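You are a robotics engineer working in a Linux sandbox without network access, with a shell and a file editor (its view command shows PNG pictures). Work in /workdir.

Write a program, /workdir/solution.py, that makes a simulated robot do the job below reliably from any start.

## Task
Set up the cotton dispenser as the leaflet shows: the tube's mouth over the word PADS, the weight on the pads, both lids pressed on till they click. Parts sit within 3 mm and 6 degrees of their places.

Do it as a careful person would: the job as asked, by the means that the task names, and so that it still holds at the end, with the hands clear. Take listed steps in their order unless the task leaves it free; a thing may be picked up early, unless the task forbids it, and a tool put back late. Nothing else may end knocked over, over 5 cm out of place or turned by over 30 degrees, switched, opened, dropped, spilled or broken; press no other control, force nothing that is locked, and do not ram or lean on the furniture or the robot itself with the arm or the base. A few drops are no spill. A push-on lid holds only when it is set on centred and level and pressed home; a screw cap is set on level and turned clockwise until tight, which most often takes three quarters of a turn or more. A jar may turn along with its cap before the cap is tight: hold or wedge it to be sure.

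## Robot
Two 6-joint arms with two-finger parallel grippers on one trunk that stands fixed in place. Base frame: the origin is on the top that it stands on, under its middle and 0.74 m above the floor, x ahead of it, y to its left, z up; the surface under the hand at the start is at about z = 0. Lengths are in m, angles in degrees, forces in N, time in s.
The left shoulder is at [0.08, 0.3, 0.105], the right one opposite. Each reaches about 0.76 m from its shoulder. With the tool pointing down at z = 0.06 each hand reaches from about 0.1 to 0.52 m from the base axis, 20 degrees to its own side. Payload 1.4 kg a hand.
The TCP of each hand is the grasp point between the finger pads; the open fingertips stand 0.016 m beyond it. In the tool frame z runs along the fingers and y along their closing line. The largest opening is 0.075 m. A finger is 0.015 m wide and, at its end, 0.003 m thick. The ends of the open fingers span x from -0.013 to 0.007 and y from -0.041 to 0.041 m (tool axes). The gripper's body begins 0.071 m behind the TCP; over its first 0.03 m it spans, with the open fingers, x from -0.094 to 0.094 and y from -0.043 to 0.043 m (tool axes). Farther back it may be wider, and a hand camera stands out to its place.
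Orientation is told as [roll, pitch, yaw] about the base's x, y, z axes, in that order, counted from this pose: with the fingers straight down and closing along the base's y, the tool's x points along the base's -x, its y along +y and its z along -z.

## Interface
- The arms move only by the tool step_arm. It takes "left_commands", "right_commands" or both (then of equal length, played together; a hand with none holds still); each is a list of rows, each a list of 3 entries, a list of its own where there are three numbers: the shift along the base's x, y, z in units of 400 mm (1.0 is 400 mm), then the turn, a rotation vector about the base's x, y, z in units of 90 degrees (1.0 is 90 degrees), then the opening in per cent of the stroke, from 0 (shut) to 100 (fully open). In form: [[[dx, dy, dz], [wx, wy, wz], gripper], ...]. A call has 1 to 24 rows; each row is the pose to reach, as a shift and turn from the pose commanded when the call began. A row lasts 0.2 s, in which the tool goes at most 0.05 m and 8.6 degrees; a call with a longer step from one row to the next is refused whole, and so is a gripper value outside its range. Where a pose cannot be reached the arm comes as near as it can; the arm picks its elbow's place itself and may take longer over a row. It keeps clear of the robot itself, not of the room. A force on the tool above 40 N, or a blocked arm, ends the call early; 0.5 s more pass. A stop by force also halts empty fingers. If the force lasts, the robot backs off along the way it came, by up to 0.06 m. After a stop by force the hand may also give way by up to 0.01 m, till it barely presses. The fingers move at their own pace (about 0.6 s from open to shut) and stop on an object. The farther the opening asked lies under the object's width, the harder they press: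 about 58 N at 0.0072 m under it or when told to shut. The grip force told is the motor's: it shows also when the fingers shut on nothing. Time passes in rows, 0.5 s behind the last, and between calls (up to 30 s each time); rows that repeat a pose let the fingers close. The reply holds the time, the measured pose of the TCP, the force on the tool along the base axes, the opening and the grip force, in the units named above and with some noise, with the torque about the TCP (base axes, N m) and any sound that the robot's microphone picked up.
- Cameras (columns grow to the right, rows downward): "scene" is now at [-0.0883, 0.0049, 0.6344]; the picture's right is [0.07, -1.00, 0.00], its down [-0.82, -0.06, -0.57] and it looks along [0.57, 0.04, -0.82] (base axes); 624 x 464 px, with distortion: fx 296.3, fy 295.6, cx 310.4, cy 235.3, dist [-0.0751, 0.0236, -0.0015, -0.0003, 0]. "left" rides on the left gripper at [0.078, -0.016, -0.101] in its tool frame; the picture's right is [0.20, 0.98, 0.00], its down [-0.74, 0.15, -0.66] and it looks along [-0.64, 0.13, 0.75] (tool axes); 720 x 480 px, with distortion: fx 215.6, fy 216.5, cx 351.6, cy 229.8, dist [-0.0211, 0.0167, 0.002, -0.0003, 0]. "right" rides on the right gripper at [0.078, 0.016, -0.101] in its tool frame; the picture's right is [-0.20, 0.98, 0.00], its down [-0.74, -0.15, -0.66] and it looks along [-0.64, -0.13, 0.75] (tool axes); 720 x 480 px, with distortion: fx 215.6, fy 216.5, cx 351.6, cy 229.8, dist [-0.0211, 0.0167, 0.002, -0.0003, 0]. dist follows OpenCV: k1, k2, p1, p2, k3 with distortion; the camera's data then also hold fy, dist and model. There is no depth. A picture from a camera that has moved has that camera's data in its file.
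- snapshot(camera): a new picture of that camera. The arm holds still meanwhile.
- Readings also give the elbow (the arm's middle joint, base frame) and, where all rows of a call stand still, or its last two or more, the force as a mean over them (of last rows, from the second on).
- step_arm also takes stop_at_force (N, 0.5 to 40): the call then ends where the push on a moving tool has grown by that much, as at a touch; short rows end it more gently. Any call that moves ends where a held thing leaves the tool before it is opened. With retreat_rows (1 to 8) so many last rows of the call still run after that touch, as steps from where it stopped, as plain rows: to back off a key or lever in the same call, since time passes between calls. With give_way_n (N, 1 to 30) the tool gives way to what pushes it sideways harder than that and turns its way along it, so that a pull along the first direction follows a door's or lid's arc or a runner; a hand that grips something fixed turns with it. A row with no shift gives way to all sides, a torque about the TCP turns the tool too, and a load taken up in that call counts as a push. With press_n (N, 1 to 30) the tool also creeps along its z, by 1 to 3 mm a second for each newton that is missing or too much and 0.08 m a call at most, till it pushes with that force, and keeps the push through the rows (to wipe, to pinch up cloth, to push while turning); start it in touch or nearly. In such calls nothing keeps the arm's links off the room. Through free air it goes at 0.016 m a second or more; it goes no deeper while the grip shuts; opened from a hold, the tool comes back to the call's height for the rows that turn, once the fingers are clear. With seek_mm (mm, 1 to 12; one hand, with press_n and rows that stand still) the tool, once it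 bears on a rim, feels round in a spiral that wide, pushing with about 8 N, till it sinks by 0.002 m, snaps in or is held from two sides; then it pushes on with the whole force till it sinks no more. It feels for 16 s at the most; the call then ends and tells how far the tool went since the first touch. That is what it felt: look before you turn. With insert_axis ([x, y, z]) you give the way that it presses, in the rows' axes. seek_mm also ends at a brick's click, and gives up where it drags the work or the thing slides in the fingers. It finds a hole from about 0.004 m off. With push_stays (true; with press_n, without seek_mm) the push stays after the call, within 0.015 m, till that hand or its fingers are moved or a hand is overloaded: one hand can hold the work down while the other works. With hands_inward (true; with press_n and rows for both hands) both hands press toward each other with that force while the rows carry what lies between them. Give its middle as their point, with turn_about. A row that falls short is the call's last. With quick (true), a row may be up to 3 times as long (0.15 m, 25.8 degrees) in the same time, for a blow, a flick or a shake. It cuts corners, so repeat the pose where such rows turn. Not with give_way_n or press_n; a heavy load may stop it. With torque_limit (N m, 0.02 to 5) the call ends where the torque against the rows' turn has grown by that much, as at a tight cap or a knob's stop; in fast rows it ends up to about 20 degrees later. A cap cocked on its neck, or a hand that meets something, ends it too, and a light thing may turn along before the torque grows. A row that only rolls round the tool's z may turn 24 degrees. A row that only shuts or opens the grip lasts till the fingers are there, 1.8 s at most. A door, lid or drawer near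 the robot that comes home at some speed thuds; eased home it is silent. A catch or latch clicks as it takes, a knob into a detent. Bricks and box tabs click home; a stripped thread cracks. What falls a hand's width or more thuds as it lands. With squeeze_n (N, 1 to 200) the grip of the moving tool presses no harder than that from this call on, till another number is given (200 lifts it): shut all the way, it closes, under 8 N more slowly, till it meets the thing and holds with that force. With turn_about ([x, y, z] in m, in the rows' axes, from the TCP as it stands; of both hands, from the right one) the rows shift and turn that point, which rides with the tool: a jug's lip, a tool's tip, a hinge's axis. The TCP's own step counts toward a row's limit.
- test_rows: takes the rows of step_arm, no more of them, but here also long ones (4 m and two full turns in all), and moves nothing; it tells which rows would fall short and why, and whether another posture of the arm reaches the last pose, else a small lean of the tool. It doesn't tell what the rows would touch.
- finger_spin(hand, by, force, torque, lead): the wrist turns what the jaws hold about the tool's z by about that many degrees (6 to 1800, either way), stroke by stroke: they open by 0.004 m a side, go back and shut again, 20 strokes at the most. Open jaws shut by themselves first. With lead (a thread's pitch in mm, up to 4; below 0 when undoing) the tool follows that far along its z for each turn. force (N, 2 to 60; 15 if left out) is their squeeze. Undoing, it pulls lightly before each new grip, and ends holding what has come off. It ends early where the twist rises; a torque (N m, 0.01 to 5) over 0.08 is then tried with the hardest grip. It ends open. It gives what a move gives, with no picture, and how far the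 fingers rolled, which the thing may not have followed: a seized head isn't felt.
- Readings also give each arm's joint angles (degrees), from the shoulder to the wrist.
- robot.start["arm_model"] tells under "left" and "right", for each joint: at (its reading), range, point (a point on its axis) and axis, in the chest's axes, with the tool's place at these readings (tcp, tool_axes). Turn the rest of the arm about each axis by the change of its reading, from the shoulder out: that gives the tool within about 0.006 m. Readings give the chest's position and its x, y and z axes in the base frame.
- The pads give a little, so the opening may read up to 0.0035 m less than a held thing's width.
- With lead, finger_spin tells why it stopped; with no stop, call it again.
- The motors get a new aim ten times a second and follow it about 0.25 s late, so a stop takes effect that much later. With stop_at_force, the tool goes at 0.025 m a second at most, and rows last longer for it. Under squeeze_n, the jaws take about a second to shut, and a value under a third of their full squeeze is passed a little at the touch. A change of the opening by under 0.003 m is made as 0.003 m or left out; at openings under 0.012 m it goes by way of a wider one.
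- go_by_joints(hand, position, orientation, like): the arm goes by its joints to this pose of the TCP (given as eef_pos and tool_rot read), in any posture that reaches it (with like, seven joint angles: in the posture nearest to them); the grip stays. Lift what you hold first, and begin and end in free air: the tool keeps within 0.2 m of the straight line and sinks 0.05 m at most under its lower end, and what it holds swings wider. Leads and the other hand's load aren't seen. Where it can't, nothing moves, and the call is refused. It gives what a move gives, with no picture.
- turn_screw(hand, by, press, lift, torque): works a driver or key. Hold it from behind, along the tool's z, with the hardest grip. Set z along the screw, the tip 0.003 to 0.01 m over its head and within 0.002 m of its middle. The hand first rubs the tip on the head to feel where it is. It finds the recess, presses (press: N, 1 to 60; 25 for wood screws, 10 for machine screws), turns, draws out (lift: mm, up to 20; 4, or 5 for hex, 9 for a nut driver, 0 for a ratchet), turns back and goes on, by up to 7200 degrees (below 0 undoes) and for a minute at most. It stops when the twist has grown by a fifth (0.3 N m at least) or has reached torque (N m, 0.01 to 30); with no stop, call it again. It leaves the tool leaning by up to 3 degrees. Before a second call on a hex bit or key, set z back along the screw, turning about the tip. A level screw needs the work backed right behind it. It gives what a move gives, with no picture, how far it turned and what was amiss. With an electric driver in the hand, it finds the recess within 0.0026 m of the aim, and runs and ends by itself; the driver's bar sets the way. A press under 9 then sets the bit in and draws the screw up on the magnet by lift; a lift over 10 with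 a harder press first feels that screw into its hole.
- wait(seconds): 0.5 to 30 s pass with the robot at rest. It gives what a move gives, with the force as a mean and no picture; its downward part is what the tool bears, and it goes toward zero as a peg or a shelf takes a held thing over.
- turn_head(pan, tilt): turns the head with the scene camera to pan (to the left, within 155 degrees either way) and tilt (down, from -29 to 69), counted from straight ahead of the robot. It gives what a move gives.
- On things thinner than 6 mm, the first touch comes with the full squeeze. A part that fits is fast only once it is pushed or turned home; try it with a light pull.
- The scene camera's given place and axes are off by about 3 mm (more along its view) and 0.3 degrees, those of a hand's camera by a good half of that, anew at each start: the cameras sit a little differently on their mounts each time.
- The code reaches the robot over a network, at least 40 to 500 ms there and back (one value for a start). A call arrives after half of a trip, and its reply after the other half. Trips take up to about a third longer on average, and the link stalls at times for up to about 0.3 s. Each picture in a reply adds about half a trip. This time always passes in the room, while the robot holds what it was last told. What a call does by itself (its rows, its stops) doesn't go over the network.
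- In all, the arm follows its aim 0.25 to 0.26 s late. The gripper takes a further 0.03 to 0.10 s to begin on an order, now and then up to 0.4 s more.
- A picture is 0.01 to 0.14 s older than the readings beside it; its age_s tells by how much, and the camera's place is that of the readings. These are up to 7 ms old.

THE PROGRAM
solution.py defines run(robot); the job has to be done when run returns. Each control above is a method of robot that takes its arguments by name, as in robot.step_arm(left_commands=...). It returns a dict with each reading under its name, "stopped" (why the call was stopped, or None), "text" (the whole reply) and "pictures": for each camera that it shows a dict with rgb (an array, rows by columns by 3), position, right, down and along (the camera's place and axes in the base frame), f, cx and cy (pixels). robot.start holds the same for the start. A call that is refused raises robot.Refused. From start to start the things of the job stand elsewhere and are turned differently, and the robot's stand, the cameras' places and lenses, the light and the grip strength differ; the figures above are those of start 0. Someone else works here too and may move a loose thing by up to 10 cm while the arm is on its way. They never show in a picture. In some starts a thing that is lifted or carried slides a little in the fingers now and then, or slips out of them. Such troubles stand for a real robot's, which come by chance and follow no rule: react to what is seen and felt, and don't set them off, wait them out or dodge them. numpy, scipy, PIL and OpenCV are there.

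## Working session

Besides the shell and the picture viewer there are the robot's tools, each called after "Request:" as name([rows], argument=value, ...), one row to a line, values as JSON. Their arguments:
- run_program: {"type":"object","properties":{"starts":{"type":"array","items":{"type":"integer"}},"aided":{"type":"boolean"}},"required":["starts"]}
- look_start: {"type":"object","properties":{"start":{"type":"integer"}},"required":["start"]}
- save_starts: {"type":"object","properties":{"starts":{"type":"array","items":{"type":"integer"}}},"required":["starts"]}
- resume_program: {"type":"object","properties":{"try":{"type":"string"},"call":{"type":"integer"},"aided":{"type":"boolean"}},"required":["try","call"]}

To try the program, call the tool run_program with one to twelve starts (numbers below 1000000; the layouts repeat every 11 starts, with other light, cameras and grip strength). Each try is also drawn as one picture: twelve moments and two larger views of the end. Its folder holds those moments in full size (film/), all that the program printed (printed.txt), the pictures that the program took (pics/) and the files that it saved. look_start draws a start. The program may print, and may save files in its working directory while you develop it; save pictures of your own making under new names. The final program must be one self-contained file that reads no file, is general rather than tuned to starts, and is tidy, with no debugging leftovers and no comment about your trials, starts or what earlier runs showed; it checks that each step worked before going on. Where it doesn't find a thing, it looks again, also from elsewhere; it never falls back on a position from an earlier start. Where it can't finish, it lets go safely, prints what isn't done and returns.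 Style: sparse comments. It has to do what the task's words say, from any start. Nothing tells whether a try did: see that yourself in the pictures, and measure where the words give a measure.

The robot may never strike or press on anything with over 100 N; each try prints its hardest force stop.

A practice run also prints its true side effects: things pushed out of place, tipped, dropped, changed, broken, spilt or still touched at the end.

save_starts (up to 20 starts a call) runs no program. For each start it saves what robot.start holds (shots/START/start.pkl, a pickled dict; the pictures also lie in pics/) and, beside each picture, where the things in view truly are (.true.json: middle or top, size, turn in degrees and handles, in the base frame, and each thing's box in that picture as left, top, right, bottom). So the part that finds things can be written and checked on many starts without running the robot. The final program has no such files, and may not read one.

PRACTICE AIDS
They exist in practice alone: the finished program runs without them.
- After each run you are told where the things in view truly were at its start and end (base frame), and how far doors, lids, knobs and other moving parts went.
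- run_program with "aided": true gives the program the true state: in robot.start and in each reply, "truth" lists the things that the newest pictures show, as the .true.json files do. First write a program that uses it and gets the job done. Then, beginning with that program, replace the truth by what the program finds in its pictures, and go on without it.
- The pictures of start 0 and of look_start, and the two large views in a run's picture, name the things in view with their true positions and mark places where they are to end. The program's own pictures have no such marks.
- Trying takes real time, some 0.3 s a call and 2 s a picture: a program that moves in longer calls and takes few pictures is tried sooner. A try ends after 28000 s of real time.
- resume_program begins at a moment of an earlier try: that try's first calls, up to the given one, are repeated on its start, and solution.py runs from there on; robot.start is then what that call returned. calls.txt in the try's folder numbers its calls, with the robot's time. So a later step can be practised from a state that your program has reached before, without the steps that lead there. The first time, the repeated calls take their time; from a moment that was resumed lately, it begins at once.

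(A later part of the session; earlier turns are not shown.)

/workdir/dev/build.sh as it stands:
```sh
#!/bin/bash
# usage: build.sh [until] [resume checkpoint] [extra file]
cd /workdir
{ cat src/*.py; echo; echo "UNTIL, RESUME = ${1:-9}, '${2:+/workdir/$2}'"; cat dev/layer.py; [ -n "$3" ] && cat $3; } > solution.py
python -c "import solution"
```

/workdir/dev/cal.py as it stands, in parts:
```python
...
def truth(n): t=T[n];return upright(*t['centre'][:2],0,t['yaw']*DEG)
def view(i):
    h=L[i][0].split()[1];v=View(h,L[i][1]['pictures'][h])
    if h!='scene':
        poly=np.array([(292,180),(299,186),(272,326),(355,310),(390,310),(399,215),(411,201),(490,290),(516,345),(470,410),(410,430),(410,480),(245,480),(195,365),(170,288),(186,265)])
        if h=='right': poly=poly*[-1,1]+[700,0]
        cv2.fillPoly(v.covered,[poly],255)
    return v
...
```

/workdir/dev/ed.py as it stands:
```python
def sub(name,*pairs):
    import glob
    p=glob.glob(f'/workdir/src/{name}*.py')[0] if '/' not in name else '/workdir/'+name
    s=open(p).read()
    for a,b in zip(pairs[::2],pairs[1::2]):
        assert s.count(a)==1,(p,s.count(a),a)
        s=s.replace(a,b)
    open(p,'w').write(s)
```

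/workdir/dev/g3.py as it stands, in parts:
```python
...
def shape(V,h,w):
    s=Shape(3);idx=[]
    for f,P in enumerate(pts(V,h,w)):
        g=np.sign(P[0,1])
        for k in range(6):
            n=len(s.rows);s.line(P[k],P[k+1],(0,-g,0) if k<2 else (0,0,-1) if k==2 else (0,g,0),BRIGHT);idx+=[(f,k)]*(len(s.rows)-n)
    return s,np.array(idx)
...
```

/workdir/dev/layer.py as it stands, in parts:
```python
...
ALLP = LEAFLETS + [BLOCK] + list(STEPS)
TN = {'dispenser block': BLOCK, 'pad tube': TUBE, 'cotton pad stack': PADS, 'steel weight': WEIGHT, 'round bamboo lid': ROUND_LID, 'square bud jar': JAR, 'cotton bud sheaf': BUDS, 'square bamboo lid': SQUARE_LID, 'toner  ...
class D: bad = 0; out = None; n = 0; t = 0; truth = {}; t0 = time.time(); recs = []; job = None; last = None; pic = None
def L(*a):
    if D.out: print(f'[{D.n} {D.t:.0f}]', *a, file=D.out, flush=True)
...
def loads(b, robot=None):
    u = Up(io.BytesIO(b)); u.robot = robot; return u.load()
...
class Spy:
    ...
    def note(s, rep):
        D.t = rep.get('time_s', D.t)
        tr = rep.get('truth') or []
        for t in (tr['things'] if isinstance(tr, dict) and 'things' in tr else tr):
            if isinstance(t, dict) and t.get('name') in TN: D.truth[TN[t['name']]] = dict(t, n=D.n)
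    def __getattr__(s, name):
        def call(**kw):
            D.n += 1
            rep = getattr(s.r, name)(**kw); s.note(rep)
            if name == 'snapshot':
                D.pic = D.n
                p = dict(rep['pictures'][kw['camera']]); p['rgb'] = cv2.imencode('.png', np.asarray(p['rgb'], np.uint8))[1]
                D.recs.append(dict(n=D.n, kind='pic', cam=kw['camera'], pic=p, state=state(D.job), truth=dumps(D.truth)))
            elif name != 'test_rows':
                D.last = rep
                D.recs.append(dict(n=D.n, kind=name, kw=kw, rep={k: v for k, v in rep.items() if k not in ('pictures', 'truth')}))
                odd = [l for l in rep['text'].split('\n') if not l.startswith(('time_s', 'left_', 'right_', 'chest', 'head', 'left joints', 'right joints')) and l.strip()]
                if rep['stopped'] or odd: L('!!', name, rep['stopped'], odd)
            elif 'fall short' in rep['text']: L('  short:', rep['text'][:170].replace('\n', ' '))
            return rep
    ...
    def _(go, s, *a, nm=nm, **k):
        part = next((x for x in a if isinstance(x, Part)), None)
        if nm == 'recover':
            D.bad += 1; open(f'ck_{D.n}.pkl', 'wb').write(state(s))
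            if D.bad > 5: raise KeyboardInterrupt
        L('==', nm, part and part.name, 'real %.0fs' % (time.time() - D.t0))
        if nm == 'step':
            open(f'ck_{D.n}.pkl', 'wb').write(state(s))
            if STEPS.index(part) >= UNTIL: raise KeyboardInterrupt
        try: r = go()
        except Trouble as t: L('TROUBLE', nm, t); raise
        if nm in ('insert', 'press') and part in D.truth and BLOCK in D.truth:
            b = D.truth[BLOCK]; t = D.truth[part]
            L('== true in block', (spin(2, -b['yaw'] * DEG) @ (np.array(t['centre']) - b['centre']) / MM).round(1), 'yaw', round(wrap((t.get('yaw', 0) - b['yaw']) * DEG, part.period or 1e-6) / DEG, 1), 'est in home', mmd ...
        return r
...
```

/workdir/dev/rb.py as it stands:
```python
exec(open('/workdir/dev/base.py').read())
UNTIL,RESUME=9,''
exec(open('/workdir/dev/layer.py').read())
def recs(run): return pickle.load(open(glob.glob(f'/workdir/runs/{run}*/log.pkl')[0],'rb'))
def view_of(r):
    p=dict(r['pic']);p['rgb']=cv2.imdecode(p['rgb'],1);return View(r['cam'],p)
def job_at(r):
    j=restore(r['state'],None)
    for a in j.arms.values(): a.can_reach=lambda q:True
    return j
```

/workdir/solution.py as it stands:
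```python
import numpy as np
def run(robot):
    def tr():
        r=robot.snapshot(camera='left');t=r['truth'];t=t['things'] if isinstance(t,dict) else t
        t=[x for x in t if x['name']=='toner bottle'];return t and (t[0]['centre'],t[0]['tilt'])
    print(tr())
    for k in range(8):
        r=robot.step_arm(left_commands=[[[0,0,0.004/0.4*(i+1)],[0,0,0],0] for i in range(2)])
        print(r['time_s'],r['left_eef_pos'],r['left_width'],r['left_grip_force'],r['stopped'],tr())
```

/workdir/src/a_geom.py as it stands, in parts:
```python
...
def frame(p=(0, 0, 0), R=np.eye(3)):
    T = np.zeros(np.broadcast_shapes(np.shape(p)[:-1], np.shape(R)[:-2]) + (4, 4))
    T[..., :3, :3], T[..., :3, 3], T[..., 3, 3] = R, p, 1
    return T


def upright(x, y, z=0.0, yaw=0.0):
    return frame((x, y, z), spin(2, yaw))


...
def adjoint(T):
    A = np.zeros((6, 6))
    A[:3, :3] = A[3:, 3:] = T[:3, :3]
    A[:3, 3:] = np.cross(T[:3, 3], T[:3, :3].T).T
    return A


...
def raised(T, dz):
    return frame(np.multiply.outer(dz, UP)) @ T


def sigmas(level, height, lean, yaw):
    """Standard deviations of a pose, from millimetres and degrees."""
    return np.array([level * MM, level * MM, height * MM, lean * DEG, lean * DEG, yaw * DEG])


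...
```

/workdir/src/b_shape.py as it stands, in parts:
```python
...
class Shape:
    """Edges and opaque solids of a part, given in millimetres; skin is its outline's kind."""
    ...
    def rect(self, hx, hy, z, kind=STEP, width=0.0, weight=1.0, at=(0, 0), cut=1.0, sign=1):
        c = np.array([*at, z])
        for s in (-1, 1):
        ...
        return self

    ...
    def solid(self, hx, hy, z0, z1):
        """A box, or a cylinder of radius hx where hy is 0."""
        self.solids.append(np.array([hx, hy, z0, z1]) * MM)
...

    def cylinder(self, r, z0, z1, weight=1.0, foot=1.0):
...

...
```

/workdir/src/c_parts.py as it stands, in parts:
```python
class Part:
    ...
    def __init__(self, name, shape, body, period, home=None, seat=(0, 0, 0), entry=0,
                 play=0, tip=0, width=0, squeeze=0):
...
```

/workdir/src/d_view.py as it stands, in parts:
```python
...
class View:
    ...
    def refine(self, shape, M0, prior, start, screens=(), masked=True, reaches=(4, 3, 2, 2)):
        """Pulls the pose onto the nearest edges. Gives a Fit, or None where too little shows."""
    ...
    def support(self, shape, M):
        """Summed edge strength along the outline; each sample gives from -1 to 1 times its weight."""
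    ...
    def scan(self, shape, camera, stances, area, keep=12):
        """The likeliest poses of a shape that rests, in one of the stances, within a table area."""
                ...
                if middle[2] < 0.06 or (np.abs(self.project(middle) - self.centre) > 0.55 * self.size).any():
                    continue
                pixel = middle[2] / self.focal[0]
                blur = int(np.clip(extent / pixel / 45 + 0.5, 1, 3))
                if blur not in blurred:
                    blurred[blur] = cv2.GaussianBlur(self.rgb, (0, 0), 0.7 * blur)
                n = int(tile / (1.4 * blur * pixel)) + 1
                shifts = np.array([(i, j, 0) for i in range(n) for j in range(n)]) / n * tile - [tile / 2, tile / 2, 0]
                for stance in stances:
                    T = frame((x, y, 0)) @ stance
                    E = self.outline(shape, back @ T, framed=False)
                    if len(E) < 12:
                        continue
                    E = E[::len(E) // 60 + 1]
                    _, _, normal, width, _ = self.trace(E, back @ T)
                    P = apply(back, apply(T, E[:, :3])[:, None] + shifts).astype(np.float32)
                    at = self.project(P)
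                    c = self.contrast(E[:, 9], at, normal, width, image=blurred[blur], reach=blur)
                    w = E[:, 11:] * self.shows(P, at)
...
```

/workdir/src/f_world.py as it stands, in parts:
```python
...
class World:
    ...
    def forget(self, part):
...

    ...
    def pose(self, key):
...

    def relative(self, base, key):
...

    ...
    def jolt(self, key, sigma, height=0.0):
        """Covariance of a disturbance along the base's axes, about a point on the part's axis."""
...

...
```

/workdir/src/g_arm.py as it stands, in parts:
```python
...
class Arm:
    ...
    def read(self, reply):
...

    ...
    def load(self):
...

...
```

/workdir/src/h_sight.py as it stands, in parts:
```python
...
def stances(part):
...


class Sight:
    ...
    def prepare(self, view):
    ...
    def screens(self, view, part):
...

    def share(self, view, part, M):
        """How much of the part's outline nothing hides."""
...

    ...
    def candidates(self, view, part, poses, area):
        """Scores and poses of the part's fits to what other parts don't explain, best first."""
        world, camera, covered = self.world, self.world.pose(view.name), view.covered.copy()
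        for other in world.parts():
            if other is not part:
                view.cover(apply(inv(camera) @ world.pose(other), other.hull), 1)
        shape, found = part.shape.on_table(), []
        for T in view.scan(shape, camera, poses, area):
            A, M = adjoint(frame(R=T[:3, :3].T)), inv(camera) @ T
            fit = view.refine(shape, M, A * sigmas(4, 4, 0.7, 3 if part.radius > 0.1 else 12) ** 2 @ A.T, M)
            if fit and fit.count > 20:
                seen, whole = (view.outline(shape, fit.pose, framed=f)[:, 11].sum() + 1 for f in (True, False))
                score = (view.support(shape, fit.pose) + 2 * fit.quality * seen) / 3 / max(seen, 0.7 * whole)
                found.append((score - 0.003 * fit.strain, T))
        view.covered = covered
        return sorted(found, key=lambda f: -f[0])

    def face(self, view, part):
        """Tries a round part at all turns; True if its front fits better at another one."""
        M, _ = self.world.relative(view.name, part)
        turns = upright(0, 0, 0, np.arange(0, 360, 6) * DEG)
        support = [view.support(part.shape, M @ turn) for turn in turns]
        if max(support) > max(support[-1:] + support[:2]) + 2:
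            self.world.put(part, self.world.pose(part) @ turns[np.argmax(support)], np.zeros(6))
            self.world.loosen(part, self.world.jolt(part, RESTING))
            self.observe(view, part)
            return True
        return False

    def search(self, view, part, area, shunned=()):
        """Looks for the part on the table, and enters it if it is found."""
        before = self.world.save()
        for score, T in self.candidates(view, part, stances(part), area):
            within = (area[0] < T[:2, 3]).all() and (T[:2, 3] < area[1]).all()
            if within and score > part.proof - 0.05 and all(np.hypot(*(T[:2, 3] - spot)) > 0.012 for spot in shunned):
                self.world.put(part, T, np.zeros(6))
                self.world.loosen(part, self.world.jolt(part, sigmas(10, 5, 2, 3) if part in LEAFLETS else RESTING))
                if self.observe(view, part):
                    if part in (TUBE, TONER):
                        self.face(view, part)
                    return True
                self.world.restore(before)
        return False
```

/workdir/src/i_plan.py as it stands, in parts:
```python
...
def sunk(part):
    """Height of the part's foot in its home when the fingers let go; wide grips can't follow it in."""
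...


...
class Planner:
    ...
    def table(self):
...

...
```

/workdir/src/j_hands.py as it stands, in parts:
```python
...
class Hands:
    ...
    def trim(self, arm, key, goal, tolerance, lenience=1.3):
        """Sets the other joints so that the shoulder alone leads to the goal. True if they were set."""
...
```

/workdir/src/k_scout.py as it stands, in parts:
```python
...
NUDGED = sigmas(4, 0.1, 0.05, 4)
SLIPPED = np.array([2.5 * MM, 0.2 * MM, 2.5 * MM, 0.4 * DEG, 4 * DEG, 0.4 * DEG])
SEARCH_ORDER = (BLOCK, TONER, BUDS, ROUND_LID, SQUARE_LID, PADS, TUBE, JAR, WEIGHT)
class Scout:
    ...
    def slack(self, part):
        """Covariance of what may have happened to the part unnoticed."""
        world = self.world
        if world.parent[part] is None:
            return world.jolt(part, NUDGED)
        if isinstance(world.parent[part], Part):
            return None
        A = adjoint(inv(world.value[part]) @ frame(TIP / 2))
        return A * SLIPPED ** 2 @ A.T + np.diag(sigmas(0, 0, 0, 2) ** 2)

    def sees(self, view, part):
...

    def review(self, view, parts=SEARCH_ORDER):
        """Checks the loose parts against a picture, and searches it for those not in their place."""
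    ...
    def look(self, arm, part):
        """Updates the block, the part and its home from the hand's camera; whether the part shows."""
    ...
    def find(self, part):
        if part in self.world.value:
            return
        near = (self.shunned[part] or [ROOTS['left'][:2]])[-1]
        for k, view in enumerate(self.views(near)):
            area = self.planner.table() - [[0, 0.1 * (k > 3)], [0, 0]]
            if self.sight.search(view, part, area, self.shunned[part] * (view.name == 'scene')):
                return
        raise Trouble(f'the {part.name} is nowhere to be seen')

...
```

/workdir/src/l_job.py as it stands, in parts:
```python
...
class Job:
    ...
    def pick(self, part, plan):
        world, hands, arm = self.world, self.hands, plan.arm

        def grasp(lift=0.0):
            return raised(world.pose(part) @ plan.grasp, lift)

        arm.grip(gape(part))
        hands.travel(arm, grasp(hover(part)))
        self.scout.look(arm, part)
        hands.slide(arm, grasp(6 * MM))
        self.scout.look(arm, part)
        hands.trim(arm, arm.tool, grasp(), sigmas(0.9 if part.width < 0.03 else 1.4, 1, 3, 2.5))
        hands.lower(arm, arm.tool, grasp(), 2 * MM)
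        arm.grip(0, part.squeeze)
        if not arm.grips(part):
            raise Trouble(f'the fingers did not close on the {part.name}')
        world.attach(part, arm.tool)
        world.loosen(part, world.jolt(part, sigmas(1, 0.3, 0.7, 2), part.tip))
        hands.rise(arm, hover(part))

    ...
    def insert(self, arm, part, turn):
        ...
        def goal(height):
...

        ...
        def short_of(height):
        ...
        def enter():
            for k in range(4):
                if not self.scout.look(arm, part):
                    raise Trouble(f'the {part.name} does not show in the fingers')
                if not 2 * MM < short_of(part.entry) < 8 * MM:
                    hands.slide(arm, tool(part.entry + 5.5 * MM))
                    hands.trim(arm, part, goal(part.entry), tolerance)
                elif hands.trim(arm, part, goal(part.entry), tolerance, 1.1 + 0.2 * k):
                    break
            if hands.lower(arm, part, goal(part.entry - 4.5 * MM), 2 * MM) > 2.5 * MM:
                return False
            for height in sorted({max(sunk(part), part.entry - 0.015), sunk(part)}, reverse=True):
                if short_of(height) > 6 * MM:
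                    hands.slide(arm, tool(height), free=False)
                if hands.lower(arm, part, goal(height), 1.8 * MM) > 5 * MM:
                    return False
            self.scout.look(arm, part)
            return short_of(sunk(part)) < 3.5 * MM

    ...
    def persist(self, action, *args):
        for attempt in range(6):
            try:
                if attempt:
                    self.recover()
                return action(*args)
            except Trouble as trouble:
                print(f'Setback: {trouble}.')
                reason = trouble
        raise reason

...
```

```bash
cd /workdir && python - <<'E'
import sys; sys.path.insert(0,'dev')
from ed import sub
sub('d_',"""        E[E[:, 9] == TOP, 9] = BRIGHT
""","""        E[E[:, 9] == TOP, 2] -= shape.bevel * MM
        E[E[:, 9] == TOP, 9] = BRIGHT
""")
sub('b_',"""    def __init__(self, spacing=4.0, skin=STEP):
        self.spacing, self.skin = spacing, skin
""","""    def __init__(self, spacing=4.0, skin=STEP, bevel=0.0):
        self.spacing, self.skin, self.bevel = spacing, skin, bevel
""")
E
cat > dev/geo.py <<'E'
exec(open('dev/rb.py').read())
def cases(part,runs,held=None):
    C=[]
    for run in runs:
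        R=pickle.load(open(run+'/log.pkl','rb'));P={r['n']:r for r in R if r['kind']=='pic'};last=None
        for o in R:
            if o['kind']=='obs' and ALLP[o['part']] is part and P[o['n']]['cam']!='scene' and o['fits'] and o['fits'][0] and o['fits'][0][4]>.35:
                if run.endswith('016_start1') and 225<o['n']<277 and part is SQUARE_LID: continue
                S=o['fits'][0][0]
                if last is not None and np.abs(S-last)[:3,3].max()<.002: continue
                last=S;r=P[o['n']];j=job_at(r);v=j.sight.prepare(view_of(r));j.scout.sees(v,BLOCK)
                if part not in j.world.value: continue
                M,H=j.world.relative(v.name,part)
                C.append((v,M,H@j.world.cov@H.T+4*MODEL_ERROR,S,j.sight.screens(v,part)))
    return C
def tune(C,make,p,steps=(.4,.2,.1)):
    def score(p):
        sh=make(**p);F=[v.refine(sh,M,pr,S,sc,reaches=(3,2,2)) for v,M,pr,S,sc in C]
        return np.mean([f.quality-.003*f.strain for f in F]),min(f.quality for f in F)
    best=score(p);print(len(C),best)
    for s in steps:
        for k in p:
            for d in (s,-s):
                while True:
                    q=dict(p,**{k:round(p[k]+d,2)});sc=score(q)
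                    if sc[0]>best[0]+3e-4: p,best=q,sc
                    else: break
        print(p,best,flush=True)
    return p
E
cat > dev/g1.py <<'E'
exec(open('dev/geo.py').read())
runs=glob.glob('runs/016*')+['runs/015_start0','runs/011_start0']
if sys.argv[1]=='s':
    def mk(a,z1,z0,b,pa,pz,kr,kz): return Shape(3,BAMBOO,b).cylinder(kr,z1,kz,.4,.5).rect(a,a,z1,TOP).rect(a,a,z0).solid(a,a,z0,z1).rect(pa,pa,pz,weight=.5).solid(pa,pa,pz,z0)
    tune(cases(SQUARE_LID,runs),mk,dict(a=23.9,z1=15.2,z0=8,b=.3,pa=21,pz=3,kr=8.5,kz=27.6))
else:
    def mk(a,z1,z0,b,pa,pz,kr,kz): return Shape(3,BAMBOO,b).cylinder(kr,z1,kz,.4,.5).cylinder(a,z0,z1).cylinder(pa,pz,z0,.5)
    tune(cases(ROUND_LID,runs),mk,dict(a=26.8,z1=15.2,z0=8,b=.3,pa=24,pz=3,kr=8.5,kz=27.6))
E
export OMP_NUM_THREADS=1 OPENBLAS_NUM_THREADS=1; (python dev/g1.py s > /tmp/s.txt 2>&1 &) ; time python dev/g1.py r; sleep 10; cat /tmp/s.txt
```

```text
24 (np.float64(0.7160628091759689), 0.48087485207314273)
{'a': 26.8, 'z1': 15.6, 'z0': 8, 'b': -0.1, 'pa': 23.2, 'pz': 3, 'kr': 8.5, 'kz': 28.0} (np.float64(0.7541864212887383), 0.5279086646315253)
{'a': 26.8, 'z1': 15.4, 'z0': 8, 'b': -0.1, 'pa': 23.4, 'pz': 3, 'kr': 8.7, 'kz': 28.2} (np.float64(0.7594226780494037), 0.5318579878756223)
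{'a': 26.8, 'z1': 15.4, 'z0': 8, 'b': -0.1, 'pa': 23.4, 'pz': 3, 'kr': 8.7, 'kz': 28.1} (np.float64(0.759826170599597), 0.5299492854828378)
21 (np.float64(0.6754839000550097), 0.5236077061964365)
{'a': 23.9, 'z1': 14.8, 'z0': 8, 'b': 0.3, 'pa': 21, 'pz': 3, 'kr': 8.5, 'kz': 27.6} (np.float64(0.6910376860639915), 0.5381412093926122)
{'a': 23.9, 'z1': 14.8, 'z0': 8.2, 'b': 0.3, 'pa': 20.8, 'pz': 3, 'kr': 8.7, 'kz': 27.4} (np.float64(0.6981854228885923), 0.53791325647088)
{'a': 23.9, 'z1': 14.9, 'z0': 8.2, 'b': 0.3, 'pa': 20.8, 'pz': 3, 'kr': 8.7, 'kz': 27.4} (np.float64(0.7002954008876862), 0.5378666132402077)
real	0m15.993s
user	0m15.746s
sys	0m0.200s
```

```bash
cd /workdir && python - <<'E'
import sys; sys.path.insert(0,'dev')
from ed import sub
sub('d_',"""        E[E[:, 9] == TOP, 2] -= shape.bevel * MM
""","")
sub('b_',"""skin=STEP, bevel=0.0):
        self.spacing, self.skin, self.bevel = spacing, skin, bevel
""","""skin=STEP):
        self.spacing, self.skin = spacing, skin
""")
sub('c_','cylinder(8.2, 15.2, 27.4, 0.4, 0.5)','cylinder(8.7, 15, 27.7, 0.4, 0.5)',
 '.cylinder(26.8, 7.5, 15.2).cylinder(21, 0, 7.5, 0.2)','.cylinder(26.8, 7.9, 15.2).cylinder(23.4, 3, 7.9, 0.4)',
 """.rect(23.9, 23.9, 15.2, TOP).rect(23.9, 23.9, 8).solid(23.9, 23.9, 8, 15.2)
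                  .rect(19.5, 19.5, 0, weight=0.2).solid(19.5, 19.5, 0, 8)""",""".rect(23.9, 23.9, 14.9, TOP).rect(23.9, 23.9, 8.2).solid(23.9, 23.9, 8.2, 14.9)
                  .rect(20.8, 20.8, 3, weight=0.4).solid(20.8, 20.8, 3, 8.2)""",
 '28, 62.3, TEAL','28, 62.5, TEAL')
E
cat > dev/s1.py <<'E'
# s1.py runprefix parts : search benchmark on logged hand pictures
exec(open('dev/rb.py').read())
def true_pose(t): return upright(*t['centre'][:2],0,t['yaw']*DEG)
for run in sorted(glob.glob('runs/'+sys.argv[1]+'*')):
  R=pickle.load(open(run+'/log.pkl','rb'))
  for p in [p for p in STEPS if p.name.startswith(tuple(sys.argv[2].split(',')))]:
    last=None;out=[]
    for r in R:
        if r['kind']!='pic' or r['cam']=='scene': continue
        t=loads(r['truth']).get(p)
        if not t or t['n']!=r['n'] or t['foot_top_z'][0]>.002 or t['tilt']>3: continue
        j=job_at(r);T=true_pose(t);C=j.world.pose(r['cam']);M=inv(C)@T
        if np.linalg.norm(M[:3,3])>.4 or (last is not None and np.linalg.norm((C-last)[:3,3])<.06): continue
        v=j.sight.prepare(view_of(r));j.world.forget(p)
        if j.sight.share(v,p,M)<.8: continue
        last=C
        if len(sys.argv)>3 and BLOCK in j.world.value: j.scout.sees(v,BLOCK)
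        c=j.sight.candidates(v,p,stances(p),j.planner.table())
        good=[s for s,X in c if np.linalg.norm((X-T)[:2,3])<.025];bad=[s for s,X in c if np.linalg.norm((X-T)[:2,3])>=.025]
        out.append('%d:%.0fcm %.2f/%.2f'%(r['n'],np.linalg.norm(M[:3,3])*100,max(good,default=0),max(bad,default=0)))
    print(run[5:],p.name,' | '.join(out),flush=True)
E
grep "^\[32 \|^\[70 " runs/016_start2/out.txt | cut -c1-150; time python dev/s1.py 016 jar,tube
```

```text
[32 101]     cands [(0.29, 422, -387), (0.27, 322, -388), (0.24, 425, -373), (0.21, 428, -171)]
[32 101]     obs right jar False q0.28 s1 n100 d [0. 0. 0. 0. 0. 0.] err [  18.6 -214.4    0. ] -23.0
[32 101]   search right jar False 2.9s 
[70 197]     cands [(0.55, 395, -180), (0.29, 424, -385), (0.29, 424, -382), (0.25, 403, -319)]
[70 197]     obs right jar True q0.56 s10 n100 d [ 4.6  0.  -6.  -0.1 -0.6  0.3] err [-6.3 -5.9 -0.1] -0.3
[70 197]   search right jar True 3.4s err [-6.3 -5.9 -0.1] -0.3
016_start1 tube 14:31cm 0.71/0.17 | 17:29cm 0.66/0.14 | 23:22cm 0.71/0.16
016_start1 jar 9:29cm 0.68/0.17 | 149:22cm 0.59/0.27
016_start2 tube 13:32cm 0.60/0.18 | 81:29cm 0.53/0.17 | 87:22cm 0.55/0.11
016_start2 jar 27:38cm 0.00/0.24 | 32:29cm 0.43/0.24 | 65:37cm 0.00/0.24 | 70:29cm 0.42/0.26 | 249:21cm 0.38/0.26
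016_start3 tube 17:40cm 0.31/0.44 | 23:28cm 0.59/0.13 | 39:35cm 0.64/0.18 | 42:29cm 0.67/0.13 | 47:26cm 0.75/0.15
016_start3 jar 31:27cm 0.72/0.41 | 182:20cm 0.57/0.28
real	1m18.076s
user	1m18.146s
sys	0m0.094s
```

```bash
cd /workdir && python - <<'E'
import sys; sys.path.insert(0,'dev')
from ed import sub
sub('d_',"""                for stance in stances:
                    T = frame((x, y, 0)) @ stance
""","""                shifts = shifts[(shifts[:, :2] + [x, y] < area[1] + MM).all(1)]
                for stance in stances:
                    T = frame((x, y, 0)) @ stance
""")
sub('h_',"""        for T in view.scan(shape, camera, poses, area):
            A, M = adjoint(frame(R=T[:3, :3].T)), inv(camera) @ T
            fit = view.refine(shape, M, A * sigmas(4, 4, 0.7, 3 if part.radius > 0.1 else 12) ** 2 @ A.T, M)
""","""        for rank, T in enumerate(view.scan(shape, camera, poses, area)):
            A, M = adjoint(frame(R=T[:3, :3].T)), inv(camera) @ T
            prior = A * sigmas(4, 4, 0.7, 3 if part.radius > 0.1 else 12) ** 2 @ A.T
            fit = view.fit(shape, M, prior) if rank < 5 else view.refine(shape, M, prior, M)
""","""            within = (area[0] < T[:2, 3]).all() and (T[:2, 3] < area[1]).all()
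            if within and score""","""            if score""",
"max(support[-1:] + support[:2]) + 2","max(support[-2:] + support[:3]) + 2")
sub('k_',"""        A = adjoint(inv(world.value[part]) @ frame(TIP / 2))
        return A * SLIPPED ** 2 @ A.T + np.diag(sigmas(0, 0, 0, 2) ** 2)
""","""        A = adjoint(inv(world.value[part]) @ frame(TIP / 2))
        return A * SLIPPED ** 2 @ A.T + world.jolt(part, sigmas(0, 0.3 * (part.height - part.tip) / MM, 0, 2))
""","SLIPPED = np.array([2.5 * MM, 0.2 * MM, 2.5 * MM, 0.4 * DEG, 4 * DEG, 0.4 * DEG])","SLIPPED = np.array([1.2 * MM, 0.2 * MM, 1.2 * MM, 0.4 * DEG, 3 * DEG, 0.4 * DEG])",
"""            area = self.planner.table() - [[0, 0.1 * (k > 3)], [0, 0]]
""","""            self.review(view, [other for other in SEARCH_ORDER if other in self.world.value])
            area = self.planner.table() - [[0, 0.1 * (k > 3)], [0, 0]]
""")
sub('l_',"""            self.scout.look(arm, part)
            return short_of(sunk(part)) < 3.5 * MM
""","""            for k in range(4):
                self.scout.look(arm, part)
                if part is not BUDS or hands.trim(arm, part, raised(goal(0), short_of(0)), sigmas(0.7, 1, 1.5, 30), 1 + 0.2 * k):
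                    break
            return short_of(sunk(part)) < 3.5 * MM or part is BUDS
""","for attempt in range(6):","for attempt in range(12):")
sub('dev/layer.py',"D.bad > 5","D.bad > 7",
"""                if rep['stopped'] or odd: L('!!', name, rep['stopped'], odd)
""","""                if rep['stopped'] or odd: L('!!', name, odd)
                for h, a in D.job.arms.items() if D.job else ():
                    if a.load() and abs(rep[h + '_width'] - a.width) > .25 * MM and a.opening == 0: L('!! width', a.width, rep[h + '_width'], rep[h + '_grip_force'])
""","""            if isinstance(t, dict) and t.get('name') in TN: D.truth[TN[t['name']]] = dict(t, n=D.n)
""","""            if isinstance(t, dict) and t.get('name') in TN:
                p = TN[t['name']]; o = D.truth.get(p); D.truth[p] = dict(t, n=D.n)
                if o and D.job and not isinstance(D.job.world.parent.get(p), (tuple, Part)) and np.linalg.norm(np.subtract(o['centre'], t['centre'])) > .006:
                    L('!! moved', p.name, o['centre'], t['centre'], 'tilt', t.get('tilt'), 'yaw', o['yaw'], t['yaw'])
""")
E
time python dev/s1.py 016 jar,tube 1; dev/build.sh
```

```text
016_start1 tube 14:31cm 0.72/0.16 | 17:29cm 0.68/0.14 | 23:22cm 0.71/0.14
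016_start1 jar 9:29cm 0.68/0.17 | 149:22cm 0.59/0.28
016_start2 tube 13:32cm 0.61/0.21 | 81:29cm 0.53/0.14 | 87:22cm 0.55/0.11
016_start2 jar 27:38cm 0.00/0.23 | 32:29cm 0.55/0.25 | 65:37cm 0.00/0.22 | 70:29cm 0.56/0.24 | 249:21cm 0.41/0.28
016_start3 tube 17:40cm 0.60/0.20 | 23:28cm 0.59/0.13 | 39:35cm 0.68/0.54 | 42:29cm 0.68/0.13 | 47:26cm 0.75/0.15
016_start3 jar 31:27cm 0.72/0.41 | 182:20cm 0.57/0.31
real	1m22.059s
user	1m23.505s
sys	0m0.160s
```

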